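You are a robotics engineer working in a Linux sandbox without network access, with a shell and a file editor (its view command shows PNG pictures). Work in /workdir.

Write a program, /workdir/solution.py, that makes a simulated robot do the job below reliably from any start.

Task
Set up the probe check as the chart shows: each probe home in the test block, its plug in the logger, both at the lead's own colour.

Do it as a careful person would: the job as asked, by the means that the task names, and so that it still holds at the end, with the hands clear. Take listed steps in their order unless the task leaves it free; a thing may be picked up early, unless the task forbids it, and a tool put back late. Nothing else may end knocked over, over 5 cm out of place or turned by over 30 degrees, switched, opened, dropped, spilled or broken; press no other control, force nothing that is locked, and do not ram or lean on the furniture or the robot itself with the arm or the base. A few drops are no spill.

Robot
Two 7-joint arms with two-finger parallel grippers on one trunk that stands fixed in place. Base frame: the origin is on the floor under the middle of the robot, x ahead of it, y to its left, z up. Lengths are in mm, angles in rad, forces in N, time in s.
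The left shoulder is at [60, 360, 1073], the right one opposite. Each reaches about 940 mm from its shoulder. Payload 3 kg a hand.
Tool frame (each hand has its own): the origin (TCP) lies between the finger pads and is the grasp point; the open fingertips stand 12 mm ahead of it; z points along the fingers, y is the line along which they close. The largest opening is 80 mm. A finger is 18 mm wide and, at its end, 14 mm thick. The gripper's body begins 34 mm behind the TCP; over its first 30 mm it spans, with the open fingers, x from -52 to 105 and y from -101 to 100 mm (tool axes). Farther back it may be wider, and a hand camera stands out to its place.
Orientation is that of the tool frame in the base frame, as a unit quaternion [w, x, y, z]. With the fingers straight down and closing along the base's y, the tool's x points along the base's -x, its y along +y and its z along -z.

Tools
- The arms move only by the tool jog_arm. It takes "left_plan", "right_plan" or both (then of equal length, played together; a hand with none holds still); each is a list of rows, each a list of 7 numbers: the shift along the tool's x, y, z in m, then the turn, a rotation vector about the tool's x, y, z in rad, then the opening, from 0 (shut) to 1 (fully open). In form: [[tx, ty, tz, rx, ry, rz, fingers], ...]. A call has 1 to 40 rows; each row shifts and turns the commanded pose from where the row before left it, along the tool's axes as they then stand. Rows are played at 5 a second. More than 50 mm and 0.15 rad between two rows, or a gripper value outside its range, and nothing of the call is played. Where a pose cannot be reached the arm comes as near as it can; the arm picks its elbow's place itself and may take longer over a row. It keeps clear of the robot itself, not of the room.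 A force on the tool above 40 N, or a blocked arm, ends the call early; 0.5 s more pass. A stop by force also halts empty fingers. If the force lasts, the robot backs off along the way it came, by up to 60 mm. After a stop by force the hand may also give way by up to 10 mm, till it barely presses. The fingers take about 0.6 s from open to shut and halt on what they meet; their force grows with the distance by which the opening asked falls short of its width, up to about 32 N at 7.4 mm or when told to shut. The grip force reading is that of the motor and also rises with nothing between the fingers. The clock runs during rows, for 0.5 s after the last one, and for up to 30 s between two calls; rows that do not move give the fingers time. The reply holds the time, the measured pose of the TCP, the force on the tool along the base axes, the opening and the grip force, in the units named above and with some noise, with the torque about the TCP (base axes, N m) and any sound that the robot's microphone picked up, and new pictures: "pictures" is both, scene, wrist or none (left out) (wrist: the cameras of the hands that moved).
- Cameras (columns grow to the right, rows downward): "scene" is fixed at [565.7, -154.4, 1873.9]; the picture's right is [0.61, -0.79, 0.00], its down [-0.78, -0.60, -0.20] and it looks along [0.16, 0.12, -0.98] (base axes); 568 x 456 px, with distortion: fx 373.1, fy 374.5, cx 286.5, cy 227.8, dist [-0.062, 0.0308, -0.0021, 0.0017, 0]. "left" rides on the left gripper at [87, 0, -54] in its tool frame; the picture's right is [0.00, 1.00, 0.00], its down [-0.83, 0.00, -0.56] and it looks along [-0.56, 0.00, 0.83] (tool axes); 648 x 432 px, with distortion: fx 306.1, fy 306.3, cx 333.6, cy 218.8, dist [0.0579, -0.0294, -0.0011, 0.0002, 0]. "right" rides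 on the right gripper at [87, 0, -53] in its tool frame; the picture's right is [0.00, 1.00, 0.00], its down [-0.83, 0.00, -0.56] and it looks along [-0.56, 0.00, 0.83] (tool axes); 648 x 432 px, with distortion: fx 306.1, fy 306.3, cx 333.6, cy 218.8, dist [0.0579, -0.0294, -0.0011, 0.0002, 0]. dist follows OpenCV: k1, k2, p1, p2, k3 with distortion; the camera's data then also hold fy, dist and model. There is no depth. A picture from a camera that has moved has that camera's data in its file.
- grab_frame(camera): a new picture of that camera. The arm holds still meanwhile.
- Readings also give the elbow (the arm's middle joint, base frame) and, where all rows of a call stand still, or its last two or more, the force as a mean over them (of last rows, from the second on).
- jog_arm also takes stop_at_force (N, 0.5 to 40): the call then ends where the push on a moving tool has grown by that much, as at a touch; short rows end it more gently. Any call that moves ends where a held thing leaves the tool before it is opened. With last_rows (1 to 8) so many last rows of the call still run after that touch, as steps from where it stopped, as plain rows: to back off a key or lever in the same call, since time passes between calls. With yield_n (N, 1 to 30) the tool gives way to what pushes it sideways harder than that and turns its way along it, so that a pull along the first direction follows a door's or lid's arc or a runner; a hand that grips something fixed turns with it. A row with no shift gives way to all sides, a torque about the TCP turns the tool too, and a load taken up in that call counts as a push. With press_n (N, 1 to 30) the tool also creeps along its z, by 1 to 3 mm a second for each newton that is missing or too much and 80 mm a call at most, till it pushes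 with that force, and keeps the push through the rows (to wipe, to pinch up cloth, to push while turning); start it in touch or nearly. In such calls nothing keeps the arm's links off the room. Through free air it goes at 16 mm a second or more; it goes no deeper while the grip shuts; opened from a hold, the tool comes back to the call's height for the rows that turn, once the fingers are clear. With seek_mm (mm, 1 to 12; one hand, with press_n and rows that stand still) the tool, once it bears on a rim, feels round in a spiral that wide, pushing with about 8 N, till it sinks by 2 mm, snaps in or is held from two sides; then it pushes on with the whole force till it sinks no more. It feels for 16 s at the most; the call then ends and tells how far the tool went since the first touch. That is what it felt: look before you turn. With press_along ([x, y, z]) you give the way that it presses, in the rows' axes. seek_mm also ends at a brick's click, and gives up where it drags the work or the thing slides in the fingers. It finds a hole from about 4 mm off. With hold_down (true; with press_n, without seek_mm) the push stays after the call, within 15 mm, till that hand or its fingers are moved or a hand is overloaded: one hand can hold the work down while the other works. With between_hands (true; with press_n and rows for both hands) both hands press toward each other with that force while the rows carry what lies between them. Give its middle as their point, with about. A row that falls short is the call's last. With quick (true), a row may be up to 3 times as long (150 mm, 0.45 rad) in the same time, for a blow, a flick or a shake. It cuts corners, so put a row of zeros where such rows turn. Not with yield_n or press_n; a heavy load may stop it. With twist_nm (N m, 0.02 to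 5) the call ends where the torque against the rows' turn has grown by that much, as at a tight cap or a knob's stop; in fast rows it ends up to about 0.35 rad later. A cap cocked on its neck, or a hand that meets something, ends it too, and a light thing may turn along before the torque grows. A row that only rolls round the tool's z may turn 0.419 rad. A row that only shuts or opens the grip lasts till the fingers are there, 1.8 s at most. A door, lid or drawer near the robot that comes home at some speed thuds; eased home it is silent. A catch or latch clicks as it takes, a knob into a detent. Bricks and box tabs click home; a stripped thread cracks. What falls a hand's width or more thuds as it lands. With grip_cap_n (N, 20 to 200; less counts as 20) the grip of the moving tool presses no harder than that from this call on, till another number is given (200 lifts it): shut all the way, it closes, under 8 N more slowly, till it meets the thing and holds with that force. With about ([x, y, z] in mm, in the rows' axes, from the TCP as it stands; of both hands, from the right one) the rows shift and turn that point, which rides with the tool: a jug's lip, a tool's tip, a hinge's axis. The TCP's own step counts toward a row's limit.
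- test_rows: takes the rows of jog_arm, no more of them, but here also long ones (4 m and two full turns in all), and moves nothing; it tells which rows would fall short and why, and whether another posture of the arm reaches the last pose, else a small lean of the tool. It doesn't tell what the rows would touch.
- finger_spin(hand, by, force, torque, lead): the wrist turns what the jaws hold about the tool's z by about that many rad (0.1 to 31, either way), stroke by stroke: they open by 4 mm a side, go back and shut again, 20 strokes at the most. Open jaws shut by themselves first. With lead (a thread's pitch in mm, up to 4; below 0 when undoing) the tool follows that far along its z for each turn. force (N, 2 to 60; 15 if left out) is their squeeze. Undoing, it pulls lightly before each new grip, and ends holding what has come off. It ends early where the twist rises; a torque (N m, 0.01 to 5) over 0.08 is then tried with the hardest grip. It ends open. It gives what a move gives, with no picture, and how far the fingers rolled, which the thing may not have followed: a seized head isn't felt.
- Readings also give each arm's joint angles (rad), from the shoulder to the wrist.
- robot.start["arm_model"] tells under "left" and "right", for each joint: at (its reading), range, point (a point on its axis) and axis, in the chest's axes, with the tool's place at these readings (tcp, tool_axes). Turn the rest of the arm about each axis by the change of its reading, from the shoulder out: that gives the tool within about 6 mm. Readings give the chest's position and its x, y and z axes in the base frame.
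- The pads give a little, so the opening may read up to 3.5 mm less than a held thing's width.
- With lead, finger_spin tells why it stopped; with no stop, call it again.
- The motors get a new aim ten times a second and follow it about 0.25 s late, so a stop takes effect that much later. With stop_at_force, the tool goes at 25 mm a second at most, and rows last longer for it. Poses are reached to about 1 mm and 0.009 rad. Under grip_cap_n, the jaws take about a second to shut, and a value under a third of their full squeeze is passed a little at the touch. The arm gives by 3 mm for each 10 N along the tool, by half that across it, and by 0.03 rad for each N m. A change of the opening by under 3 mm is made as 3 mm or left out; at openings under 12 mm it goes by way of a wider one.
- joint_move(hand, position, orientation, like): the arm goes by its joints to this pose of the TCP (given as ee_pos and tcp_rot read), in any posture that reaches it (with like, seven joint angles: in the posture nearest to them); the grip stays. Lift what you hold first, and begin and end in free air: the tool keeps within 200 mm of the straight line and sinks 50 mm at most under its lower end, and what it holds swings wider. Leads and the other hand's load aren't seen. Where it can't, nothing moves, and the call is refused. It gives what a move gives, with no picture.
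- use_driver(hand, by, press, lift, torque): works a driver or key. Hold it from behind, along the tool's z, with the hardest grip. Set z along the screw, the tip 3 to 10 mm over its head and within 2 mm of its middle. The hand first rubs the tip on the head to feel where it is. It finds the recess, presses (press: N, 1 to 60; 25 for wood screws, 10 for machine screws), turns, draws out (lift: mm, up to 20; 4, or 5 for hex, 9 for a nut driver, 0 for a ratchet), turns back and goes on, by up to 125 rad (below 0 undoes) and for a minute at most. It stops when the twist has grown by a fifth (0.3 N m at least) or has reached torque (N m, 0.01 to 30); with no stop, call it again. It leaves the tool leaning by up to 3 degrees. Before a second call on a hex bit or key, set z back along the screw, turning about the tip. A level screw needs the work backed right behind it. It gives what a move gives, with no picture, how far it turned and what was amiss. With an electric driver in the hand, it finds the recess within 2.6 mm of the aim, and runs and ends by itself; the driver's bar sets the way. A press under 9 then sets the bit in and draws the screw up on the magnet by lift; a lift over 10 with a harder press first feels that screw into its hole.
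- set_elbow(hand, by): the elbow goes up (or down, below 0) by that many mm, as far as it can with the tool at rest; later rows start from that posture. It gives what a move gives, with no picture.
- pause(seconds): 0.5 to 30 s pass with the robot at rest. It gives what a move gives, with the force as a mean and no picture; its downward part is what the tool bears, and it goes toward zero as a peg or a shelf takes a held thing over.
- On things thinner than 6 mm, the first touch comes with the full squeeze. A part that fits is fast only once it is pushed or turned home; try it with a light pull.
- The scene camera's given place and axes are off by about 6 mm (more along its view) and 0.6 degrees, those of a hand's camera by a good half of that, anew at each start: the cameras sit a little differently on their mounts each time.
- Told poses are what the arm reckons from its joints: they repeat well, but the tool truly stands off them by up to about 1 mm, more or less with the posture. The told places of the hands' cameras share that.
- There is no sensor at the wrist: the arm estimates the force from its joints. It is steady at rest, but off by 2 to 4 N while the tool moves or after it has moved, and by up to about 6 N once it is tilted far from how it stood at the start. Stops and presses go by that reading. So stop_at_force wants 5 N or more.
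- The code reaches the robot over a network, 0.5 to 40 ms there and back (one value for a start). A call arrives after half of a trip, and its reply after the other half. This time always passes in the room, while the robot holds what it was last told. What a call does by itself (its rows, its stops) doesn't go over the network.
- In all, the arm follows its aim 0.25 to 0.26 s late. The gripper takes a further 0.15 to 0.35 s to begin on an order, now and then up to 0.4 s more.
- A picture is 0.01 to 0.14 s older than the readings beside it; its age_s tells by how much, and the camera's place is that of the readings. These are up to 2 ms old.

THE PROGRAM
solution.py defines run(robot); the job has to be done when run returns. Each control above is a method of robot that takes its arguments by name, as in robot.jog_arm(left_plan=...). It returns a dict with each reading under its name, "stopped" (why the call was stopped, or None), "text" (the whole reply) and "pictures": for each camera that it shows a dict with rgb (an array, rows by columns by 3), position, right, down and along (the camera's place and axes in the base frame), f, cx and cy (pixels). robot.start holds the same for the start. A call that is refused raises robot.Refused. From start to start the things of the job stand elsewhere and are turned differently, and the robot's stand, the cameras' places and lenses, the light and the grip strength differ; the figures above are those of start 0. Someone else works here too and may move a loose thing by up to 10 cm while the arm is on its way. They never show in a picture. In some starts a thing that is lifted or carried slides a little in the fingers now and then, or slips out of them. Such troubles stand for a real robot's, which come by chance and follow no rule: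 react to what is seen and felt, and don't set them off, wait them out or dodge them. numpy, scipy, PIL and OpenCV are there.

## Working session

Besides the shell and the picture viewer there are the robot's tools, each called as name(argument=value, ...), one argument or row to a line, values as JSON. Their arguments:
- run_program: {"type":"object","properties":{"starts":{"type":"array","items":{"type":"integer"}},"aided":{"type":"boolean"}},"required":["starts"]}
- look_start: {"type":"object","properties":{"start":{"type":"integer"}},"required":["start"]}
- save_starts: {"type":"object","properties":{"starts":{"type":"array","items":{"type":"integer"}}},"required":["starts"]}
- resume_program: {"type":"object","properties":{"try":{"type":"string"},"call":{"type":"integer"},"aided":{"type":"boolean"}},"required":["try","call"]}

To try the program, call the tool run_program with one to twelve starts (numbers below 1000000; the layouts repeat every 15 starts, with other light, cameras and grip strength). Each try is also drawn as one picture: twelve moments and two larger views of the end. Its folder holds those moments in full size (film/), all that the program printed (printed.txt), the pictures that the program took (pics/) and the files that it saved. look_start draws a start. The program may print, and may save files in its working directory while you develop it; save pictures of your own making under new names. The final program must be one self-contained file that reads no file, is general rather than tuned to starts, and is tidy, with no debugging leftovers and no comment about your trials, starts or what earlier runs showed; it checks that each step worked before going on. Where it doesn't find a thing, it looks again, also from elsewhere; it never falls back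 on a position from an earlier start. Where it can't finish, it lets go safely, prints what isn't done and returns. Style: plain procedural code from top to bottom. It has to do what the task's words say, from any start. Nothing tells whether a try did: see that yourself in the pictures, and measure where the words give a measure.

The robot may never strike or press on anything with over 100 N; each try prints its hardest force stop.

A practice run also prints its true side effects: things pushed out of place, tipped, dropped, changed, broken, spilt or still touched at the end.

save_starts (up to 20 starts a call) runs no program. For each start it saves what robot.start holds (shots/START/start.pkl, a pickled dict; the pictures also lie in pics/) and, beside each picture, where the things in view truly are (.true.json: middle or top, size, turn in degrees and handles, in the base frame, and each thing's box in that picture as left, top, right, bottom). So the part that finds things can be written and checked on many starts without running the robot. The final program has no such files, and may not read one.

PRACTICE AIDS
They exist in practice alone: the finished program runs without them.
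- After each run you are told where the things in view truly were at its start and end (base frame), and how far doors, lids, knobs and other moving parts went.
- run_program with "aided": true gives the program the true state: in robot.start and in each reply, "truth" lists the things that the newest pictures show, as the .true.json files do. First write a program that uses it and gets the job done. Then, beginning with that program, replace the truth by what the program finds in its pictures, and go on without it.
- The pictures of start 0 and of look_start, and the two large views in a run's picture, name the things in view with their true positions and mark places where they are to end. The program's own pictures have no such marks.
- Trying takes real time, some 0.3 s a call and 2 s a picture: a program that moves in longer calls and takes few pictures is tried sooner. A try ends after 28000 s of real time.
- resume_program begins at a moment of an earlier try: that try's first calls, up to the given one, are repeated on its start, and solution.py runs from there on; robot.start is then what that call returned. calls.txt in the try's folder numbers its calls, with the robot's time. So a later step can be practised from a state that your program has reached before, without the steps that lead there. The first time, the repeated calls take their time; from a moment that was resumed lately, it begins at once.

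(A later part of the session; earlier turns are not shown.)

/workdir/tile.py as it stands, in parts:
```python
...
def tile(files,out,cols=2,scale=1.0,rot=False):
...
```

```bash
cd /workdir && cat dev/p3_pick.py
```

```text
# ---------------------------------------------------------------- finding an end and planning its grasp

PLAN = grid(440, 900, -520, 520, TABLE + 3, 2.0)


def note_wall(view):
    """Records how far back the table is free, before something large and white: the chart."""
    points = grid(840, 1100, -750, 750, TABLE, 2.0)
    pixels = project(view, points)
    white = (sample(view["shades"]["white"], pixels) > 0.5) & (pixels[..., 1] < 305) & ~hidden(view, points)
    white = cv2.morphologyEx(white.astype(np.uint8), cv2.MORPH_OPEN, np.ones((4, 24), np.uint8))
    white = cv2.morphologyEx(cv2.morphologyEx(white, cv2.MORPH_CLOSE, np.ones((13, 13), np.uint8)), cv2.MORPH_OPEN, np.ones((15, 15), np.uint8))
    front = np.where(white.any(0), points[white.argmax(0), 0, 0], 1100.0)
    world["wall"] = np.minimum(world["wall"], cv2.erode(front[None], np.ones((1, 21), np.uint8))[0])


def seated_pose(kind, colour):
    row = world["rows"][kind]
    return np.r_[socket_place(kind, colour) - ENDS[kind]["half"] * direction(row[3]), row[3], 0.0]


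def loose_ends(view, colour):
    """The well seen ends of this lead, leaving out those that are home."""
    ends = [end for end in spot_ends(view, colour) if end["score"] > 1.0 and (end["kind"], colour) not in world["home"]]
    for kind in ENDS:
        if (kind, colour) in world["home"]:
            seat = project(view, seated_pose(kind, colour)[:3])
            size = 25 * view["f"] / np.linalg.norm(seated_pose(kind, colour)[:3] - view["position"])
            ends = [end for end in ends if np.linalg.norm(project(view, end["pose"][:3]) - seat) > size]
    return ends


def find(view, kind, colour, near):
    """The pose of a loose end of this kind, or of the piece of cord nearest to a place; or None."""
    if kind == "cord":
        return next(iter(cord_pieces(view, colour, near)), None)
    poses = {end["kind"]: end["pose"] for end in loose_ends(view, colour)[::-1]}
    if kind in poses:
        poses[kind], _ = climb(lambda trials: end_score(view, colour, kind, trials), poses[kind], [1, 1, 0, 0.04, 0])
    world["ends"].update({(seen, colour): pose for seen, pose in poses.items()})
    return poses.get(kind)


def look_down(x, y, height, yaw=0.0, hand=None):
    """A view of the table around a place, from the hand on that side."""
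    if hand is None:
        hand = "left" if y > 0 else "right"
        hand = OTHER[hand] if world["parked"][hand] and abs(y) < 120 else hand
    use(hand)
    view = look(hand, *route(hand, (np.clip(x, 560, 760), y, TABLE + height), (yaw, -10 * DEG, 0)), opening=80)
    tag("search")  #DEBUG
    return view


def survey(hand, own=None):
    """Looks over the table on this hand's side. Notes where ends lie, and where anything but the own lead does."""
    best, y = {}, world["rows"]["probe"][1] + 240 * SIDE[hand]
    use(hand)
    for x, z, pitch in ((640, 230, -12), (720, 250, 2))[:1 if own else 2]:
        view = look(hand, *route(hand, (x, y, TABLE + z), (0, pitch * DEG, 0)), opening=80)
        tag("survey")  #DEBUG
        note_wall(view)
        pixels = project(view, PLAN)
        free = cv2.dilate(view["shades"][own], np.ones((5, 5), np.uint8)) if own else 0.0
        taken = 1.0 - sample(np.maximum(view["bare"], free), pixels, np.nan)
        world["clutter"] = np.where(np.isfinite(taken) & (pixels[..., 1] < 300) & ~hidden(view, PLAN), taken, world["clutter"])
        for colour in COLOURS:
            for end in loose_ends(view, colour):
                if end["score"] > best.get((end["kind"], colour), 0):
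                    best[end["kind"], colour], world["ends"][end["kind"], colour] = end["score"], end["pose"]


def likely_place(kind, colour):
    ends = world["ends"]
    return ends.get((kind, colour), ends.get(("plug", colour), ends.get(("probe", colour), seated_pose(kind, colour))))


def search_end(kind, colour):
    """Looks for an end from one place after another, beginning where it is likely to be. Returns its pose or None."""
    middle, guess = world["rows"]["probe"][1], likely_place(kind, colour)
    side = 1 if guess[1] > middle else -1
    places = [(guess[0] + 10, guess[1], 200, 0)]
    for s in (side, -side):
        places += [(620, middle + 220 * s, 230, 0), (750, middle + 260 * s, 230, 0), (580, middle + 40 * s, 200, 0),
                   (760, middle + 60 * s, 260, 0), (660, middle + 300 * s, 200, -70 * s), (660, middle + 450 * s, 260, 0)]
    for x, y, height, yaw in places:
        pose = find(look_down(x, y, height, yaw * DEG), kind, colour, guess)
        if pose is not None:
            return pose
    return None


def hand_points(openings):
    """Points on the outside of the hand in the tool frame, for each opening; the first eight are the fingertips."""
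    body = [(x, y, -35) for x in (-19, -6, 6, 19) for y in np.arange(-88, 89, 16)]
    body += [(x, y, z) for x in (-31, 31) for y in np.arange(-90, 91, 22.5) for z in (-46, -75, -110)]
    body += [(x, y, z) for x in (-18, 18) for y in (-101, 101) for z in (-45, -75, -110)]
    body += [(x, y, z) for y in (-24, 0, 24) for x, z in ((-52, -45), (-52, -81), (60, -45), (87, -43), (107, -68), (85, -95))]
    fingers = np.array([(x, s * y, z) for z, thick in ((12, 14), (-5, 19), (-22, 25)) for x in (-9, 9) for s in (-1, 1)
                        for y in (0.01, thick)])
    fingers = fingers + np.reshape(openings, (-1, 1, 1)) / 2 * np.sign(fingers) * [0, 1, 0]
    return np.concatenate([fingers, np.broadcast_to(body, (len(fingers), len(body), 3))], 1)


def clearance(positions, angles, openings, beside=None):
    """The least distance from the hand to the block, the logger, the ends that are home, the chart and the table."""
    points = positions[:, None] + hand_points(openings) @ np.swapaxes(orientation(angles), 1, 2)
    boxes = [unit_box(kind) for kind in UNITS]
    for kind, colour in world["home"]:
        if kind != beside:
            size = np.array([ENDS[kind]["half"] + 5, ENDS[kind]["radius"], ENDS[kind]["radius"]])
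            axes = row_axes(world["rows"][kind])
            boxes.append((seated_pose(kind, colour)[:3] - 5 * axes[0], axes, size))
    wall = world["wall"][np.clip((points[..., 1] + 750) / 2, 0, 749).astype(int)]
    least = np.minimum((wall + 0.15 * (points[..., 2] - TABLE) - points[..., 0]).min(1), (points[:, 24:, 2] - TABLE - 12).min(1))
    for middle, axes, half in boxes:
        out = np.abs((points - middle) @ axes.T) - half
        least = np.minimum(least, (np.linalg.norm(np.maximum(out, 0), axis=2) + np.minimum(out.max(2), 0)).min(1))
    return least


def holding_pose(held, centre, heading, roll=0.0):
    """The hand's pose that puts the held end (middle and axis in the tool frame) level at this place and heading."""
    axes = orientation((heading, np.arctan2(held[1][2], -held[1][0]), roll))
    axes = Rotation.from_rotvec(np.cross(axes @ held[1], direction(heading))).as_matrix() @ axes
    angles = Rotation.from_matrix(axes * [-1.0, 1.0, -1.0]).as_euler("ZYX") * [1, -1, 1]
    angles[0] = nearest_turn(angles[0], heading)
    return centre - axes @ held[0], angles


def seating_hand(kind, colour):
    """The hand on the socket's side pushes the end home; the other one steadies the block or the logger."""
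    return "left" if world["order"][kind].index(colour) < 4 else "right"


def seating_roll(hand, kind, colour, held, margin=0.0):
    """The least sideways lean with which this hand can put the held end into its socket, or None."""
    seat = seated_pose(kind, colour)
    if kind == "plug" and hand != seating_hand(kind, colour) or held[1][0] > 0 or not -2 < held[0][2] < 12:
        return None
    for roll in np.array([0, 3, -3, 6, -6]) * DEG:
        position, angles = holding_pose(held, seat[:3], seat[3], roll)
        room = clearance(position[None], angles[None], [18.0], kind)[0]
        if spare_reach(hand, position, angles) > 3 + 3 * margin and room > 0.5 + margin and angles[1] > margin * DEG:
            return roll
    return None


def planned_hold(shift, pitch, depth=7.5):
    axis = np.array([-np.cos(pitch), 0.0, np.sin(pitch)])
    return np.array([0.0, 0.0, depth]) - shift * axis, axis


def clutter_cost(view, kind, pose, positions, angles, openings):
    """How much of other things lies where the fingers would come down, or between them and the end."""
    points = grid(pose[0] - 70, pose[0] + 70, pose[1] - 70, pose[1] + 70, pose[2] - 2, 1.0)
    local = np.abs((points - pose[:3]) @ np.array([direction(pose[3]), direction(pose[3] + np.pi / 2)]).T)
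    shape = ENDS.get(kind, CORD)
    own = (local[..., 0] < shape["half"] + 12) & (local[..., 1] < shape["radius"] + 1.5)
    taken = ((sample(view["bare"], project(view, points), 1.0) < 0.5) & ~own).astype(np.uint8)
    thick = cv2.morphologyEx(taken, cv2.MORPH_OPEN, cv2.getStructuringElement(cv2.MORPH_ELLIPSE, (9, 9)))
    tips = np.array([(x, s * y, 10.0) for x in np.arange(-10, 11, 4) for s in (-1, 1) for y in np.arange(-5, 16, 2.5) + 0.01])
    sides = np.array([s for _ in range(6) for s in (-1, 1) for _ in range(9)])
    tips = tips + openings[:, None, None] / 2 * sides[:, None] * [0, 1, 0]
    spots = (positions[:, None] + tips @ np.swapaxes(orientation(angles), 1, 2) - points[0, 0])[..., [1, 0]]
    return 25 * sample(taken.astype(np.float32), spots).mean(1) + 100 * sample(thick.astype(np.float32), spots).mean(1)


def plan_grasp(kind, colour, pose, view=None):
    """The best way to take an end or a cord that lies at this pose, or None. One that does not allow seating costs more."""
    radius, along = ENDS.get(kind, CORD)["radius"], direction(pose[3], pose[4])
    shifts = {"probe": (1.0, -3.0, 5.0, -7.0), "plug": (-2.5, -5.0, 2.0), "cord": (0.0,)}[kind]
    shift, slant, pitch, roll, turn, gap = combinations(
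        shifts, np.arange(-45, 46, 15) * DEG, np.arange(-12, 25, 6) * DEG, np.arange(-8, 9, 4) * DEG, (0, np.pi), (5.0, 2.5)).T
    openings = 2 * radius / np.cos(slant) + 18 * np.tan(np.abs(slant)) + 2 * gap + 6 * (kind == "cord")
    angles = np.stack([pose[3] + slant + turn, pitch, roll], 1)
    axes, grips = orientation(angles), pose[:3] + shift[:, None] * along
    lowest = (hand_points(openings)[:, :8] @ axes[:, 2, :, None])[..., 0].min(1)
    depth = np.maximum(7.0, (1.0 - radius - lowest) / -axes[:, 2, 2])
    positions = grips - depth[:, None] * axes[:, :, 2]
    room = np.minimum(*(clearance(positions + 2 * UP - back * axes[:, :, 2], angles, openings) for back in (0, 35)))
    cost = np.abs(pitch / DEG - 12) / 10 + (slant / DEG / 18) ** 2 + np.abs(roll / DEG) / 4 + np.abs(shift - shifts[0]) / 8
    cost += (5 - gap) / 4 + 3 * ramp(depth + radius, 16, 19) + 3 * ramp(room, 12, 2) + 1e3 * ((room < 2) | (depth + radius > 19))
    if view is not None:
        cost += clutter_cost(view, kind, pose, positions, angles, openings)
    plans = []
    for hand in SIDE:
        angles[:, 0] = wrist_yaw(hand, positions, angles[:, 0])
        spare, direct = spare_reach(hand, positions, angles), np.zeros(len(cost), bool)
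        total = cost + 3 * ramp(spare, 25, 5) + 1e3 * (spare < 5) + ramp(spare, 150, 25)
        if kind == "cord":
            total += np.abs(roll / DEG)
        else:
            for s, p in combinations(shifts, np.unique(pitch[pitch > 0])):
                if seating_roll(hand, kind, colour, planned_hold(s, p), 2.5) is not None:
                    direct |= (shift == s) & (pitch == p) & (turn == 0)
            total += 14 * ~direct + 2 * (hand != seating_hand(kind, colour))
        i = total.argmin()
        note("plan", hand, round(total[i], 1), "shift", shift[i], "slant", round(slant[i] / DEG), (angles[i] / DEG).round(), "open", round(openings[i]), "depth", round(depth[i], 1), "room", round(room[i]), "spare", round(spare[i]), direct[i])  #DEBUG
        plans.append(dict(cost=total[i], hand=hand, position=positions[i], angles=angles[i].copy(), opening=openings[i],
                          grip=grips[i], pose=pose))
    plan = min(plans, key=lambda p: p["cost"])
    return plan if plan["cost"] < 1e3 else None


def held_pose(hand, held):
    position, angles = tool_pose(hand)
    centre, along = position + orientation(angles) @ held[0], orientation(angles) @ held[1]
    return np.r_[centre, np.arctan2(along[1], along[0]), np.arcsin(along[2])]


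def check_hold(hand, kind, held, view):
    """The hold as the hand's own camera shows it, or None if the end is not seen there."""
    pose, share = fit_held(view, kind, held_pose(hand, held))
    position, angles = tool_pose(hand)
    seen = (pose[:3] - position) @ orientation(angles), direction(pose[3], pose[4]) @ orientation(angles)
    note("hold", seen[0], "yaw", round(seen[1][1] / DEG, 2), "pitch", round(np.arcsin(seen[1][2]) / DEG, 2), "share", round(share, 2))  #DEBUG
    world["held"] = seen  #DEBUG
    return seen if share > 0.6 and holds(hand) else None


def lift_off(hand):
    position, angles = tool_pose(hand)
    move(hand, (position - 50 * orientation(angles)[:, 2], angles), step=15)


def grasp(kind, colour, plan):
    """Looks again from close by, plans anew and shuts the fingers on the end or cord. Returns the plan followed, or None."""
    for _ in range(3):
        if plan is None:
            return None
        hand, back = plan["hand"], -orientation(plan["angles"])[:, 2]
        use(hand)
        view = look(hand, *route(hand, plan["position"] + 85 * back, plan["angles"]), opening=max(plan["opening"], 30))
        tag("hover")  #DEBUG
        pose = find(view, kind, colour, plan["grip"])
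        if pose is None:
            view = look_down(plan["grip"][0] + 10, plan["grip"][1], 180, hand=hand)
            pose = find(view, kind, colour, plan["grip"])
        if pose is None:
            return None
        note("hover", pose)  #DEBUG
        before, plan = plan, plan_grasp(kind, colour, pose, view)
        if plan and plan["hand"] == hand and np.linalg.norm(plan["grip"] - before["grip"]) < 25:
            break
    else:
        return None
    position, angles, back = plan["position"], plan["angles"], -orientation(plan["angles"])[:, 2]
    turning = abs(tool_pose(hand)[1][0] - angles[0]) > 50 * DEG or np.linalg.norm(tool_pose(hand)[0] - position) > 120
    way = route(hand, position + 85 * back, angles) if turning else []
    move(hand, *way, (position + 60 * back, angles), opening=plan["opening"], step=30)
    move(hand, (position + 22 * back, angles), step=20, rest=2)
    move(hand, (position - (kind == "cord") * 1.5 * UP, angles), step=5, rest=1, stop_at_force=9)
    move(hand, opening=0, rest=4)
    return plan


def take(kind, colour, pose):
    """Grasps the end that lies at this pose and lifts it. Returns the hand and the hold, or None."""
    plan = grasp(kind, colour, plan_grasp(kind, colour, pose))
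    if plan is None:
        return None
    hand, pose = plan["hand"], plan["pose"]
    position, angles = tool_pose(hand)
    axes = orientation(angles)
    along = direction(pose[3], pose[4]) @ axes
    axis = unit(along * [1, 0, 1])
    held = ((plan["grip"] - position) @ axes * [1, 0, 1] + ((pose[:3] - plan["grip"]) @ axes @ along) * axis, axis)
    world["held"] = held  #DEBUG
    if holds(hand):
        view = look(hand, (position - 20 * axes[:, 2], angles), (position - 20 * axes[:, 2] + 40 * UP, angles), step=15)
        tag("lifted")  #DEBUG
        if holds(hand):
            return hand, (check_hold(hand, kind, held, view) if axis[0] < 0 else None) or held
    move(hand, opening=plan["opening"], rest=3)
    lift_off(hand)
    return None
```

```bash
cd /workdir && cat dev/p4_seat.py
```

```text
# ---------------------------------------------------------------- laying a lead out

def hanging(hand, points, height):
    """The pose of the hand from which a lead hangs down over each point."""
    points = np.asarray(points, float)
    yaw = bearing(hand, points)
    far = ramp(np.hypot(points[..., 0] - 60.0, points[..., 1] - 360.0 * SIDE[hand]), 550, 810)
    positions = points[..., :2] + (58 - 18 * far)[..., None] * direction(yaw)[..., :2]
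    return (np.concatenate([positions, np.full_like(yaw, TABLE + height)[..., None]], -1),
            np.stack(np.broadcast_arrays(yaw, (20 + 33 * far) * DEG, 0.0), -1))


def clear_spot(cost):
    """The place on the table where this cost and the clutter are least, well back from the table's edge."""
    taken, ahead = world["clutter"].astype(np.float32), PLAN[..., 0] - world["rows"]["probe"][0]
    thick = cv2.morphologyEx(taken, cv2.MORPH_OPEN, np.ones((4, 4), np.uint8))
    cost = cost + 30 * cv2.GaussianBlur(taken + 3 * thick, (0, 0), 12) + 2 * ramp(ahead, -80, -130) + 100 * (ahead < -125)
    note("spot", PLAN[np.unravel_index(cost.argmin(), cost.shape)], cost.min().round(1))  #DEBUG
    return PLAN[np.unravel_index(cost.argmin(), cost.shape)]


def plug_spot(colour, spare):
    """A clear place for the plug on its socket's side, well out but within the cord's reach and the hand's spare reach."""
    side, row, seat = SIDE[seating_hand("probe", colour)], world["rows"]["probe"], seated_pose("probe", colour)
    x, out, away = PLAN[..., 0] - row[0], side * (PLAN[..., 1] - row[1]), np.linalg.norm(PLAN - seat[:3] + [30, 0, 0], axis=2)
    cost = 3 * ramp(out, 240, 150) + 1.5 * ramp(out, 400, 100) + 8 * ramp(away + 0.25 * x, 240, 320) + 2 * ramp(away, 190, 120)
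    cost += 4 * ramp(x, 0, 80) * ramp(out, 270, 200) + 100 * ((out < 60) | (away > 320) | (spare < 5))
    return np.r_[clear_spot(cost)[:2], TABLE + ENDS["plug"]["radius"], 35 * DEG * side, 0.0]


def lay_out(hand, colour):
    """Hoists the lead clear of the others by its probe and lays the plug down on its socket's side."""
    position, angles = tool_pose(hand)
    along = direction(35 * DEG * SIDE[seating_hand("probe", colour)])
    spot = plug_spot(colour, spare_reach(hand, *hanging(hand, PLAN + 25 * along, 500)))
    plug = world["ends"].get(("plug", colour), position)
    start, landing = np.array([min(plug[0], 790), plug[1]]), spot[:3] + 25 * along
    over = [hanging(hand, [min(start[0], 660), start[1]], 500)] if hand != seating_hand("probe", colour) else []
    legs = [(22, 0, [([*position[:2], TABLE + 130], angles), ([min(position[0], 760), position[1], TABLE + 220], angles),
                     hanging(hand, start, 400), hanging(hand, start, 500)]),
            (20, 3, over + [hanging(hand, landing, 500)]),
            (14, 0, [hanging(hand, landing, 410), hanging(hand, landing - 90 * along, 330)]),
            (20, 0, [([*(seated_pose("probe", colour)[:2] - [80, 0]), TABLE + 150], (0, 12 * DEG, 0))])]
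    for step, rest, path in legs:
        if move(hand, *path, step=step, rest=rest)["stopped"] or not holds(hand):
            return False
        if FILM: film(hand)  #DEBUG
    world["ends"]["plug", colour] = spot
    return True


def put_down(hand, kind, colour, held):
    """Lays the held end where it can be taken well."""
    pose = seated_pose(kind, colour)
    pose = np.r_[pose[:3] - 55 * direction(pose[3]), pose[3], 0.0]
    if kind == "plug":
        pose = plug_spot(colour, spare_reach(hand, PLAN + 12 * UP, np.array([0.0, 12 * DEG, 0.0])) - 15)
    turned = np.pi * (held[1][0] > 0)
    for turn in np.array([0, 30, -30, 60, -60, 90, -90]) * DEG:
        angles = np.array([wrist_yaw(hand, pose[:3], pose[3] + turn + turned), 12 * DEG, 0.0])
        position = np.r_[(pose[:3] - orientation(angles) @ held[0])[:2], TABLE + 15.5]
        if spare_reach(hand, position, angles) > 5:
            break
    use(hand)
    move(hand, *route(hand, position + 30 * UP, angles, TABLE + 130), step=20)
    move(hand, (position, angles), step=5, rest=1, stop_at_force=8)
    move(hand, opening=23, rest=3)
    lift_off(hand)
    world["ends"][kind, colour] = np.r_[pose[:2], TABLE + ENDS[kind]["radius"], pose[3] + turn, 0.0]


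def tug(kind, colour):
    """Pinches the cord near an end that cannot be found or taken, and draws it out into the open."""
    end, row = likely_place(kind, colour), world["rows"]["probe"]
    anchor = next((seated_pose(k, colour)[:3] - 30 * direction(row[3]) for k in ENDS if (k, colour) in world["home"]), None)
    for x, y in (end[:2], (end[0] - 80, end[1]), (680, row[1] + 220), (680, row[1] - 220)):
        view = look_down(x, y, 230)
        pieces = [p for p in cord_pieces(view, colour, end) if anchor is None or np.linalg.norm(p[:3] - anchor) > 50]
        plans = [plan for plan in (plan_grasp("cord", colour, piece, view) for piece in pieces[:16]) if plan]
        if plans:
            break
    else:
        return
    plan = grasp("cord", colour, min(plans, key=lambda plan: plan["cost"] + np.linalg.norm(plan["grip"] - end[:3]) / 20))
    if plan is None:
        return
    hand, pinch, angles = plan["hand"], plan["grip"], plan["angles"]
    out = np.sign(pinch[1] - row[1]) * (PLAN[..., 1] - row[1])
    gain = np.linalg.norm(PLAN - end[:3], axis=2) - np.linalg.norm(pinch - end[:3])
    cost = 8 * ramp(gain, 150, 0) + np.linalg.norm(PLAN - pinch, axis=2) / 80 + 8 * ramp(out, 240, 140)
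    cost += 100 * ((spare_reach(hand, PLAN + 20 * UP, angles) < 20) | (out < 0))
    if anchor is not None:
        cost += 100 * (np.linalg.norm(PLAN - anchor, axis=2) > max(np.linalg.norm(pinch - anchor) + 40, 170))
    spot, height = clear_spot(cost), max(TABLE + 100, pinch[2] + 40)
    start = plan["position"] - 25 * orientation(angles)[:, 2]
    move(hand, (start, angles), ([*start[:2], height], angles), ([*spot[:2], height], angles), (spot + 30 * UP, angles), step=12)
    look(hand); tag("tugged")  #DEBUG
    move(hand, opening=30, rest=3)
    lift_off(hand)
    world["ends"][kind, colour] = np.r_[(spot + end[:3]) / 2, 0.0, 0.0]


# ---------------------------------------------------------------- pushing an end home

def bear_down(hand, kind):
    """Presses down with the hand, and a little against the way that the ends are pushed in. Returns whether it bears."""
    way = unit(-UP - 0.25 * row_axes(world["rows"][kind])[0]) @ orientation(tool_pose(hand)[1])
    return move(hand, rest=7, press_n=26, press_along=way.tolist(), hold_down=True)[hand + "_wrist_force"][2] > 15


def steady(hand, kind, colour):
    """Presses down on the block or the logger with shut fingers, leaning away from the hand at the socket."""
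    side, row = SIDE[hand], world["rows"][kind]
    axes = row_axes(row)
    for apart, pitch, back in ((142, 0, 28), (150, 0, 18), (165, 0, 18), (182, 12, 18), (182, 24, 18)):
        along = min(side * (socket_place(kind, colour) - row[:3]) @ axes[1] + apart, 128)
        angles = np.array([row[3], pitch * DEG, -side * np.interp(along, [-10, 70, 128], [28, 33, 43]) * DEG])
        tips = hand_points([0.0])[0, :8] @ orientation(angles).T
        position = row[:3] + [back, side * along, UNITS[kind]["top"]] @ axes - tips[tips[:, 2] < tips[:, 2].min() + 1].mean(0)
        if clearance((position + 10 * UP)[None], angles[None], [0.0])[0] > 7 and spare_reach(hand, position, angles) > 12:
            break
    note("steady", position, apart, pitch, back, spare_reach(hand, position, angles))  #DEBUG
    world["parked"][hand], away = False, -orientation(angles)[:, 2]
    move(hand, *route(hand, position + 80 * away, angles), (position + 10 * UP + 6 * side * axes[1], angles), opening=0, rest=1)
    move(hand, (position + 4 * UP, angles), (position - 6 * UP, angles), step=4, stop_at_force=7)
    return bear_down(hand, kind) and abs(tool_pose(hand)[0][2] - position[2]) < 5


def stand_back(hand):
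    position, angles = tool_pose(hand)
    move(hand, (position + 20 * UP, angles), (position + 20 * UP - 90 * orientation(angles)[:, 2], angles), step=20)


def before_socket(hand, kind, colour, held, depth, rise=0.0):
    """The hand's pose that puts the tip of the held end this deep into its socket."""
    seat, roll = seated_pose(kind, colour), seating_roll(hand, kind, colour, held) or 0.0
    centre = seat[:3] + (depth - ENDS[kind]["pin"]) * direction(seat[3]) + (ENDS[kind]["aim"] + rise) * UP
    return holding_pose(held, centre, seat[3], roll)


def tip_offset(hand, kind, colour, held):
    """Where the held end's tip is from the mouth of its socket: in, to the left, up."""
    pose = held_pose(hand, held)
    tip = pose[:3] + (ENDS[kind]["half"] + ENDS[kind]["pin"]) * direction(pose[3], pose[4])
    return row_axes(world["rows"][kind]) @ (tip - socket_place(kind, colour) - ENDS[kind]["aim"] * UP)


def shifted(hand, kind, shift):
    """The hand's present pose, shifted along the axes of the row of sockets."""
    position, angles = tool_pose(hand)
    return position + np.asarray(shift) @ row_axes(world["rows"][kind]), angles


def felt(hand, kind):
    return row_axes(world["rows"][kind]) @ world["reading"][hand + "_wrist_force"]


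def see_row(hand, kind, *path, **options):
    """Moves the hand and sees anew where the sockets are. Returns the view."""
    view = look(hand, *path, **options)
    fit = fit_row(view, kind)
    note("row", fit and (fit[0] - world["rows"][kind], len(fit[1][0])))  #DEBUG
    if fit:
        world["rows"][kind] = fit[0]
    return view


def sight(hand, kind, held, *path, **options):
    """Moves the held end and sees anew where the sockets are and how it is held. Returns the hold."""
    return check_hold(hand, kind, held, see_row(hand, kind, *path, **options)) or held


def bring(hand, kind, colour, held):
    """Carries the held end to a place above and before its socket. Returns the hold."""
    high = before_socket(hand, kind, colour, held, -30, 65)
    lane = socket_place("probe", colour) + [-90, 40 * SIDE[hand], 0]
    path = route(hand, [*lane[:2], high[0][2] + 15], high[1], high[0][2] + 15) if kind == "plug" else route(hand, *high, TABLE + 110)
    held = sight(hand, kind, held, *path, high, step=22)
    tag("high")  #DEBUG
    return held


def can_seat(hand, kind, colour, held):
    return holds(hand) and seating_roll(hand, kind, colour, held) is not None


def draw_back(hand, kind, colour, held):
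    depth = tip_offset(hand, kind, colour, held)[0]
    if depth > -15 and holds(hand):
        move(hand, shifted(hand, kind, [-18 - depth, 0, 0]), step=5)


def enter(hand, kind, colour, held):
    """Lines the held end up and puts its tip into the socket. Returns whether it is in, and the hold."""
    for aim in ((0, 0), (0, 0.9), (0, -0.9), (0.9, 0), (-0.9, 0)):
        draw_back(hand, kind, colour, held)
        path = [before_socket(hand, kind, colour, held, -24, rise) for rise in (25, 0)]
        path = path if tip_offset(hand, kind, colour, held)[2] > 25 else []
        for depth in (-15, -12, -12):
            held = sight(hand, kind, held, *path, before_socket(hand, kind, colour, held, depth), step=10)
            tag("near")  #DEBUG
            path, askew = [], held_pose(hand, held)[3:] - [world["rows"][kind][3], 0.0]
            note("offset", tip_offset(hand, kind, colour, held), askew / DEG)  #DEBUG
            if not can_seat(hand, kind, colour, held):
                return False, held
            if np.abs(askew).max() < 0.9 * DEG:
                break
        held = sight(hand, kind, held, shifted(hand, kind, [-8, *aim] - tip_offset(hand, kind, colour, held)), step=4)
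        tag("near")  #DEBUG
        for depth in (-5, -2):
            if not holds(hand):
                return False, held
            note("offset", tip_offset(hand, kind, colour, held))  #DEBUG
            move(hand, shifted(hand, kind, [depth, *aim] - tip_offset(hand, kind, colour, held)), rest=1)
        offset = tip_offset(hand, kind, colour, held)
        note("offset", offset)  #DEBUG
        held = sight(hand, kind, held, shifted(hand, kind, ([6, *aim] - offset) * [1, 0.5, 0.5]), step=3, stop_at_force=18)
        tag("entered")  #DEBUG
        note("entered", tip_offset(hand, kind, colour, held))  #DEBUG
        if not holds(hand) or tip_offset(hand, kind, colour, held)[0] > 2.5:
            return holds(hand), held
    return False, held


def push(hand, kind, colour, held):
    """Pushes the end on, giving way sideways, while the other hand bears down. Returns whether it snapped home."""
    shape, calm = ENDS[kind], felt(hand, kind) * [kind == "probe", 0.5, 0.5]
    aside = np.array([0.0, np.clip((shape["half"] + shape["pin"]) * held_pose(hand, held)[4], -2.0, 2.0)])
    nudges = [(0.0, -1.2), (0.0, 2.4), (0.9, -1.2), (-1.8, 0.0)]
    move(hand, shifted(hand, kind, [0.0, *aside]))
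    for _ in range(36):
        depth, force = tip_offset(hand, kind, colour, held)[0], felt(hand, kind) - calm
        if depth > shape["pin"] + 8 or force[0] < -26 or not holds(hand):
            break
        if depth < shape["free"] - 5.5 and force[0] < -11:
            if not nudges:
                break
            note("! catch", round(depth))  #DEBUG
            move(hand, shifted(hand, kind, [-7, 0, 0]), shifted(hand, kind, [-7, *nudges.pop(0)]), rest=1)
            continue
        if felt(OTHER[hand], kind)[2] < 15:
            bear_down(OTHER[hand], kind)
        aside = np.clip(0.12 * (force[1:] - np.clip(force[1:], -1.5, 1.5)), -0.7, 0.7)
        step = [4.5 if depth < shape["free"] - 2 else 3.0, *aside]
        if "snap" in move(hand, shifted(hand, kind, step), step=3.2, rest=1)["text"]:
            note("pushed", tip_offset(hand, kind, colour, held))  #DEBUG
            return True
    note("not snapped", tip_offset(hand, kind, colour, held))  #DEBUG
    return False


def seat(hand, kind, colour, held):
    """Pushes the held end home while the other hand steadies the unit. Returns whether it snapped, and the hold."""
    if not steady(OTHER[hand], kind, colour):
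        stand_back(OTHER[hand])
        held = sight(hand, kind, held)
        steady(OTHER[hand], kind, colour)
    snapped = tip_offset(hand, kind, colour, held)[0] > ENDS[kind]["free"] + 4 and push(hand, kind, colour, held)
    for _ in range(3):
        if snapped or not holds(hand):
            break
        entered, held = enter(hand, kind, colour, held)
        if not entered:
            break
        snapped = push(hand, kind, colour, held)
        if not snapped:
            held = sight(hand, kind, held)
            tag("deep"); note("! deep", tip_offset(hand, kind, colour, held)[0].round())  #DEBUG
    if snapped:
        move(hand, opening=18.5, rest=3)
    draw_back(hand, kind, colour, held)
    stand_back(OTHER[hand])
    return snapped, held


def hand_over(hand, kind, colour, held):
    """Leaves the end standing loosely in its socket, for the hand on that side to take. Returns the hold."""
    entered, held = enter(hand, kind, colour, held)
    if entered:
        move(hand, shifted(hand, kind, [13.5 - tip_offset(hand, kind, colour, held)[0], 0, 0]), step=3, stop_at_force=8)
        note("! left", tip_offset(hand, kind, colour, held)[0].round())  #DEBUG
        move(hand, opening=22, rest=3)
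    draw_back(hand, kind, colour, held)
    return held


def view_socket(kind, colour):
    """Looks at the end's socket with the hand on its side. Returns how far the end stands out and its pose, or None."""
    hand = seating_hand(kind, colour)
    use(hand)
    for out, rise in ((15, 55), (0, 95)):
        position, angles = before_socket(hand, kind, colour, planned_hold(0.0, 12 * DEG), ENDS[kind]["pin"] - out, rise)
        way = route(hand, position, angles) if np.linalg.norm(tool_pose(hand)[0] - position) > 50 else [(position, angles)]
        seen = in_socket(see_row(hand, kind, *way, opening=50), kind, colour)
        tag("socket")  #DEBUG
        if seen:
            return seen
    return None


def retake(kind, colour, out, pose):
    """Takes hold of an end that stands part way in its socket. Returns the hand and the hold, or None."""
    hand, behind = seating_hand(kind, colour), kind == "probe" and out > 20
    held = planned_hold(-6.5 if behind else -2.5, 12 * DEG)
    angles = np.array([pose[3], 12 * DEG + pose[4], seating_roll(hand, kind, colour, held) or 0.0])
    position, back = pose[:3] - orientation(angles) @ held[0], -orientation(angles)[:, 2]
    move(hand, (position + 40 * back, angles), (position + 22 * back, angles), opening=21 if behind else 18.5, step=20, rest=2)
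    move(hand, (position, angles), step=5, rest=1, stop_at_force=9)
    move(hand, opening=0, rest=4)
    world["held"] = held  #DEBUG
    held = check_hold(hand, kind, held, see_row(hand, kind))
    tag("retaken")  #DEBUG
    if held and can_seat(hand, kind, colour, held):
        return hand, held
    move(hand, opening=19, rest=3)
    lift_off(hand)
    return None


# ---------------------------------------------------------------- the job

def deliver(hand, kind, colour, held):
    """Seats the held end or hands it over; puts it down if neither works. Returns whether it snapped home."""
    snapped = False
    if can_seat(hand, kind, colour, held) and hand == seating_hand(kind, colour):
        snapped, held = seat(hand, kind, colour, held)
    elif can_seat(hand, kind, colour, held):
        held = hand_over(hand, kind, colour, held)
    if holds(hand):
        put_down(hand, kind, colour, held)
        return False
    world["ends"][kind, colour] = np.r_[tool_pose(hand)[0], 0.0, 0.0]
    if world["grip"][hand] == 0:
        note("LOST", kind, colour)  #DEBUG
        move(hand, opening=18.5, rest=3)
    lift_off(hand)
    return snapped


def connect(kind, colour):
    """Finds an end, takes it and seats it, trying again where a step fails. Returns whether it is home."""
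    laid = any((other, colour) in world["home"] for other in ENDS)
    pose, snapped, misses = world["ends"].get((kind, colour)), False, 0
    for _ in range(10):
        at_socket = (kind, colour) in world["ends"] and np.linalg.norm((world["ends"][kind, colour] - seated_pose(kind, colour))[:3]) < 45
        standing = view_socket(kind, colour) if at_socket else None
        if standing[0] < HOME if standing else snapped:
            return True
        if standing:
            taken = retake(kind, colour, *standing)
        else:
            pose = search_end(kind, colour) if pose is None or at_socket else pose
            taken = None if pose is None else take(kind, colour, pose)
            misses = 0 if taken else misses + 1
            if misses and (misses > 1 or pose is None or plan_grasp(kind, colour, world["ends"][kind, colour]) is None):
                tug(kind, colour)
        pose, snapped = None, False
        if taken:
            hand, held = taken
            if not standing and not laid and held[1][0] < 0:
                laid = lay_out(hand, colour)
            if not standing and can_seat(hand, kind, colour, held):
                held = bring(hand, kind, colour, held)
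            snapped = deliver(hand, kind, colour, held)
    return snapped


def inspect():
    """Looks at all sockets once more, and strikes off the ends that are not home after all."""
    for hand in SIDE:
        for kind in UNITS:
            use(hand)
            position = world["rows"][kind][:3] + [-30, 60 * SIDE[hand], 130]
            view = see_row(hand, kind, *route(hand, position, (0, 0, 0)), opening=80)
            tag("after")  #DEBUG
            for colour in world["order"][kind]:
                if (kind, colour) in world["home"] and seating_hand(kind, colour) == hand:
                    standing = in_socket(view, kind, colour)
                    standing = standing if standing and standing[0] < HOME else view_socket(kind, colour)
                    if not standing or standing[0] >= HOME:
                        note("! not home", kind, colour)  #DEBUG
                        world["home"].remove((kind, colour))
                        world["ends"][kind, colour] = seated_pose(kind, colour)


def get_ready():
    """Finds the block and the logger, calibrates both hands' cameras and finds the leads. Returns whether that worked."""
    if resumed(): return True  #DEBUG
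    if not locate_units():
        return False
    for hand in SIDE:
        if not (calibrate(hand) or calibrate(hand)):
            return False
        survey(hand)
    return True


def set_up():
    """All probes first, the nearest lead first; then the plugs the other way round, so each cord comes off the top."""
    if not get_ready():
        print("The sockets of the test block and the logger were not found.")
        return
    colours = sorted(COLOURS, key=lambda colour: world["ends"].get(("probe", colour), [1e3])[0])
    colours = world.setdefault("colours", colours)[:LIMIT]  #DEBUG
    for _ in range(2):
        for colour in colours:
            if ("probe", colour) not in world["home"]:
                begin("probe", colour)  #DEBUG
                survey(seating_hand("probe", colour), colour)
                if connect("probe", colour):
                    world["home"].append(("probe", colour))
        begin("survey", "")  #DEBUG
        if PROBES_ONLY: return  #DEBUG
        for hand in SIDE:
            survey(hand)
        for colour in colours[::-1]:
            if ("probe", colour) in world["home"] and ("plug", colour) not in world["home"]:
                begin("plug", colour)  #DEBUG
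                if connect("plug", colour):
                    world["home"].append(("plug", colour))
        begin("check", "")  #DEBUG
        inspect()
        if len(world["home"]) == 2 * len(colours):
            return


def let_go(hand):
    """Lowers whatever the hand still holds onto the table, opens the hand and takes it aside."""
    if holds(hand):
        use(hand)
        above = world["rows"]["probe"][:3] + [-70, 230 * SIDE[hand], 0]
        move(hand, shifted(hand, "probe", [-45, 0, 0]), *route(hand, above, (0, 12 * DEG, 0)), step=15)
        move(hand, opening=30, rest=3)
    park(hand)


def run(robot):
    world.update(robot=robot, reading=robot.start, grip={hand: 1.0 for hand in SIDE}, parked={hand: False for hand in SIDE},
                 fix={hand: np.zeros(6) for hand in SIDE}, table={}, home=[], ends={}, wall=np.full(750, 1100.0),
                 clutter=np.ones(PLAN.shape[:2]))
    try:
        set_up()
    except robot.Refused as refusal:
        print("Stopped, as a move was refused:", refusal)
    for hand in sorted(SIDE, key=holds):
        let_go(hand)
    undone = [f"{colour} {kind}" for colour in COLOURS for kind in ENDS if (kind, colour) not in world["home"]]
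    print("Not home: " + ", ".join(undone) if undone else "All probes and plugs are home.")
```

```bash
cd /workdir && cat dev/debug.py; cat dev/sum.py; cat dev/view.py; cat dev/notes.sh
```

```text
import pickle, os
np.set_printoptions(precision=2, suppress=True, linewidth=250)
LOG = []
OUT = []
STATE = {}
LIMIT = 8
CAP = 2300
FILM = False
PROBES_ONLY = False
RESUME = None
def resumed():
    if RESUME:
        state = pickle.loads(pickle.load(open(RESUME[0] + "/state.pkl", "rb"))[RESUME[1]])
        world.update(state)
    return bool(RESUME)
def note(*words):
    OUT.append(f"[{world.get('calls', 0)}] " + " ".join(str(w) for w in words))
    if words[0] == "=====":
        STATE[world["calls"]] = pickle.dumps({k: v for k, v in world.items() if k not in ("robot", "reading", "views")})
def begin(kind, colour):
    world["job"] = (kind, colour)
    note("=====", kind, colour, world["reading"]["t"])
JOINTS = []
def trace(hand, reading, path):
    world["calls"] = world.get("calls", 0) + 1
    extra = " | ".join(l for l in reading["text"].split("\n") if not l.startswith(("left_", "right_", "chest", "t:", "left joints", "right joints")))
    p, a = tool_pose(hand)
    if reading["t"] > CAP:
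        raise SystemExit("cap")
    JOINTS.append((world["calls"], reading["left_joint angles"], reading["right_joint angles"], reading["left_opening"], reading["right_opening"]))
    err = np.round(p - path[-1][0], 1) if len(path) else ""
    other = "left" if hand == "right" else "right"
    hold = f"H{reading[other + '_wrist_force']}" if np.linalg.norm(reading[other + "_wrist_force"]) > 8 else ""
    note("   ", hand[0], reading["t"], p.round(1), (a / DEG).round(1), "err", err, "F", reading[hand + "_wrist_force"], hold, "o", reading[hand + "_opening"], extra[:260])
def keep(hand, reading):
    LOG.append(dict(call=world["calls"], hand=hand, pic=reading["pictures"][hand], truth=reading.get("truth"), pose=tool_pose(hand), opening=reading[hand + "_opening"],
                    fix=world["fix"][hand], table=world["table"].get(hand), rows=dict(world.get("rows", {})), order=world.get("order"), job=world.get("job"), held=world.get("held"), home=set(world.get("home", ()))))
def film(hand):
    reading = world["robot"].grab_frame(camera="scene")
    world["calls"] += 1
    LOG.append(dict(call=world["calls"], hand=hand, pic=reading["pictures"]["scene"], truth=reading.get("truth"), job=world.get("job"), tag="film"))
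    note("film", [(t["name"], t["centre"]) for t in reading.get("truth", []) if t["name"].startswith(world["job"][1] + " p")])
def tag(name):
    LOG[-1]["tag"] = name
def finish():
    pickle.dump(LOG, open("log.pkl", "wb"))
    pickle.dump(JOINTS, open("joints.pkl", "wb"))
    pickle.dump(STATE, open("state.pkl", "wb"))
    open("notes.txt", "w").write("\n".join(OUT))
_run = run
def run(robot):
    try:
        _run(robot)
    finally:
        finish()
import sys,re,glob
for run in sys.argv[1:]:
    print('##',run)
    line='';
    for l in open(run+'/notes.txt'):
        l=re.sub(r' +',' ',l.strip()); c=l.split(']')[0][1:]
        if '=====' in l:
            if line: print(line)
            w=l.split(); line=f"{c}@{float(w[-1]):.0f} {w[2]} {w[3] if len(w)>4 else ''}:"; continue
        if '] hover' in l: line+=' h'
        elif '] spot' in l: line+=' spot'+l.split('spot')[1].replace('. ',' ').replace(' 743.]',']').replace('[ ','[').replace(' ',',').strip(',')
        elif '] entered' in l: line+=' e'+f"{float(l.split('[')[2].split()[0]):.0f}"
        elif '] row None' in l: line+=' R?'
        elif '] hold' in l and float(l.split()[-1])<=0.6: line+=' H?'
        elif '] pushed' in l: line+=' SNAP'+f"{float(l.split('[')[2].split()[0]):.0f}"
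        elif '] not snapped' in l: line+=' no'+f"{float(l.split('[')[2].split()[0]):.0f}"
        elif '] pressed' in l: line+=' P'+l.split()[2][0]+f"{float(l.split()[3]):.0f}"
        elif '] in socket' in l: line+=' o'+l.split()[5]+('?' if float(l.split()[-1])<=0.55 else '')
        elif '! posture' in l: pass
        elif '] steady' in l: line+=' st'
        elif 'LOST' in l: line+=' LOST'+c
        elif '] !' in l: line+=' '+l.split('] ')[1]
        else:
            for k,v in(('leant','LEANT'),('blocked','BLOCK'),('limit at','F40'),('thud','THUD'),('out of reach','reach'),('left the','DROP'),('slip','SLIP')):
                if k in l: line+=f' {v}{c}'
    print(line)
import sys,pickle,cv2,numpy as np
sys.path.insert(0,'/workdir')
from tile import tile
# view.py run cols scale filter...   filter: tag[:kind[:colour]] or call number
L=pickle.load(open(sys.argv[1]+'/log.pkl','rb'))
ims=[]
for l in L:
    job=l['job'] or ('','')
    ok=False
    for f in sys.argv[4:]:
        if f.isdigit(): ok|=l['call']==int(f)
        else:
            p=(f.split(':')+['',''])[:3]
            ok|=(l.get('tag') in p[0].split(',')) and (not p[1] or job[0]==p[1]) and (not p[2] or job[1] in p[2].split(','))
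    if ok:
        im=np.ascontiguousarray(np.asarray(l['pic']['rgb'])[:,:,::-1]).copy()
        cv2.putText(im,f"{l['call']} {l.get('tag')} {job[0]} {job[1]} {l['hand']}",(4,20),0,0.7,(0,255,255),2)
        ims.append(im)
print(len(ims))
tile(ims,'/workdir/pics/a.png',int(sys.argv[2]),float(sys.argv[3]))
#!/bin/bash
# notes.sh run from to [width]
awk -F'[][]' -v a=$2 -v b=$3 '$2>=a && $2<=b' $1/notes.txt | grep -v "plan .* 10[0-9][0-9]\.[0-9] shift" | sed -E 's/stops so far: [0-9]+, the hardest at [0-9]+ N( \| )?//; s/the force on the tool changed by as much as was asked.*/TOUCH/; s/ +/ /g; s/\[ /[/g; s/ \]/]/g; s/array//' | cut -c1-${4:-210}
```

```bash
cd /workdir && ls runs | tail -12; python dev/sum.py runs/018* | grep -Ev "^[0-9]+@[0-9]+ (probe [a-z]+: h spot\S+( R\?)*( e[4-7] ! left 1[2-4].0 o2[4-8].[05]( R\?)*)? st( R\?)* e[4-7] SNAP(39|4[0-2]) o-?[01].[05]|plug [a-z]+: h st( R\?)* e[4-7] SNAP1[3-6] o-?[01].[05]|survey :)$" | cut -c1-300; cat tile.py; ls shots/11 shots/11/pics
```

```text
016_start42
016_start44
017_start34
017_start45
018_start35
018_start37
018_start39
018_start40
018_start41
018_start43
018_start49
018_start60
## runs/018_start35
594@1442 check : o-0.5 o-1.0 o-1.0 o-1.0 o-0.5 o-1.0 o-1.0 o-1.0 o0.0 o-1.0 o-1.5 o-1.0 o-0.5 o0.0 o-0.5 o-1.0
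## runs/018_start37
110@283 probe orange: h spot[596,-284],0.2 st F40125 e5 SNAP41 o-1.0
539@1300 plug yellow: h h H? st e5 SNAP15 o-0.5
593@1435 check : o-1.0 o-1.0 o-1.0 o-1.0 o-0.5 o-0.5 o-0.5 o-0.5 o-1.0 o-1.0 o-0.5 o-1.0 o-1.0 o0.0 o0.0 o-1.0
## runs/018_start39
276@662 probe white: h h spot[622,-174],4.3 e6 ! left 13.0 o27.5 st e5 SNAP42 o-1.0
416@1002 plug white: h F40421 st e5 SNAP15 o-0.5
599@1436 check : o-1.0 o0.0 o-1.0 o-1.5 o-0.5 o0.0 o-1.0 o-1.0 o-1.0 o-0.5 o-1.0 o-1.5 o-0.5 o0.5 o-1.0 o-1.0
## runs/018_start40
56@154 probe orange: h spot[580,-420],1.6 st e6 SNAP44 o-2.0
416@1010 plug white: h spot[624,-316],2.8 h st e6 SNAP14 o0.0
580@1406 plug green: h h st e5 SNAP15 o-0.5
607@1474 check : o-0.5 o-1.0 o-1.0 o-0.5 o-0.5 o-1.0 o-1.0 o-1.0 o-1.5 o-1.0 o-1.0 o-0.5 o0.5 o0.0 o-0.5 o-0.5
## runs/018_start41
92@234 probe yellow: h spot[570,268],4.2 THUD100 h R? st R? st R? R? R? R? e4 no48 R? ! deep 45.0 R? R? R? e6 no48 R? ! deep 47.0 R? R? R? R? e6 no48 R? ! deep 48.0 h R? st R? st R? R? R? e6 no48 R? ! deep 47.0 R? R? R? e6 no48 R? ! deep 47.0 R? R? R? R? e6 no48 R? ! deep 48.0 h R? st R? st R? R? R?
893@1735 probe purple: h spot[632,-244],2.7 R? R? h R? st R? st R? R? R? e6 no48 R? ! deep 47.0 R? R? R? e6 no47 R? ! deep 47.0 R? R? R? e6 no48 R? ! deep 48.0 h R? st R? st F401012 R? R? R? e6 no48 R? ! deep 48.0 R? R? R? e5 no47 R? ! deep 47.0 R? R? R? e5 no48 R? ! deep 48.0 h R? st R? st R? R? R?
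## runs/018_start43
415@998 plug white: h spot[616,-362],3.0 h st e4 SNAP14 o0.0
582@1404 plug orange: h spot[666,-448],0.4 h st e5 SNAP15 o-0.5
620@1505 check : o-0.5 o-1.0 o-1.0 o-1.0 o-0.5 o0.0 o0.0 o-1.0 o-1.5 o-0.5 o-0.5 o-2.0 o-0.5 o0.0 o0.5 o-0.5
## runs/018_start49
490@1182 plug yellow: h spot[596,198],4.4 h st e5 SNAP15 o-0.5
606@1461 check : o-0.5 o-1.0 o-1.0 o-1.0 o0.0 o-0.5 o-0.5 o-0.5 o-1.5 o-0.5 o-1.5 o-1.0 o-1.0 o0.0 o-1.0 o-1.0
## runs/018_start60
234@564 probe brown: h spot[684,-284],0.7 st e8 SNAP42 o-0.5
325@776 probe blue: h spot[826,-390],1.9 h spot[564,304],5.1 e5 ! left 14.0 o25.0 st e5 SNAP42 o-1.0
396@975 plug blue: h spot[714,268],0.7 h st e6 SNAP16 o-0.5
614@1489 check : o-2.0 o-1.0 o-1.0 o-1.0 o-0.5 o-1.0 o-1.0 o-1.0 o-1.0 o-0.5 o-1.0 o0.0 o-0.5 o-0.5 o-1.0 o-1.0
import sys,cv2,numpy as np
def tile(files,out,cols=2,scale=1.0,rot=False):
    ims=[]
    for f in files:
        im=cv2.imread(f) if isinstance(f,str) else f
        if rot: im=np.ascontiguousarray(im[::-1,::-1])
        if scale!=1: im=cv2.resize(im,None,fx=scale,fy=scale,interpolation=cv2.INTER_CUBIC if scale>1 else cv2.INTER_AREA)
        if isinstance(f,str): cv2.putText(im,'/'.join(f.split('/')[-1:]),(4,14),0,0.5,(0,255,255),1)
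        ims.append(im)
    h=max(i.shape[0] for i in ims);w=max(i.shape[1] for i in ims)
    ims=[np.pad(i,((0,h-i.shape[0]),(0,w-i.shape[1]),(0,0))) for i in ims]
    while len(ims)%cols: ims.append(np.zeros_like(ims[0]))
    cv2.imwrite(out,np.vstack([np.hstack(ims[i:i+cols]) for i in range(0,len(ims),cols)]))
if __name__=='__main__':
    tile(sys.argv[4:],sys.argv[1],int(sys.argv[2]),float(sys.argv[3]))
shots/11:
pics
start.pkl

shots/11/pics:
000_left.json
000_left.png
000_left.true.json
000_right.json
000_right.png
000_right.true.json
000_scene.json
000_scene.png
000_scene.true.json
```

```bash
cd /workdir && python - <<'E'
import cv2,sys
sys.path.insert(0,'/workdir')
from tile import tile
import glob
ims=[]
for s in range(15):
    f=sorted(glob.glob(f'shots/{s}/pics/*scene.png'))[0]
    im=cv2.imread(f)[60:400,130:470].copy()
    cv2.putText(im,str(s),(4,20),0,0.7,(0,255,255),2)
    ims.append(im)
tile(ims,'/workdir/pics/a.png',5,1.1)
E
```

```text
(no output)
```

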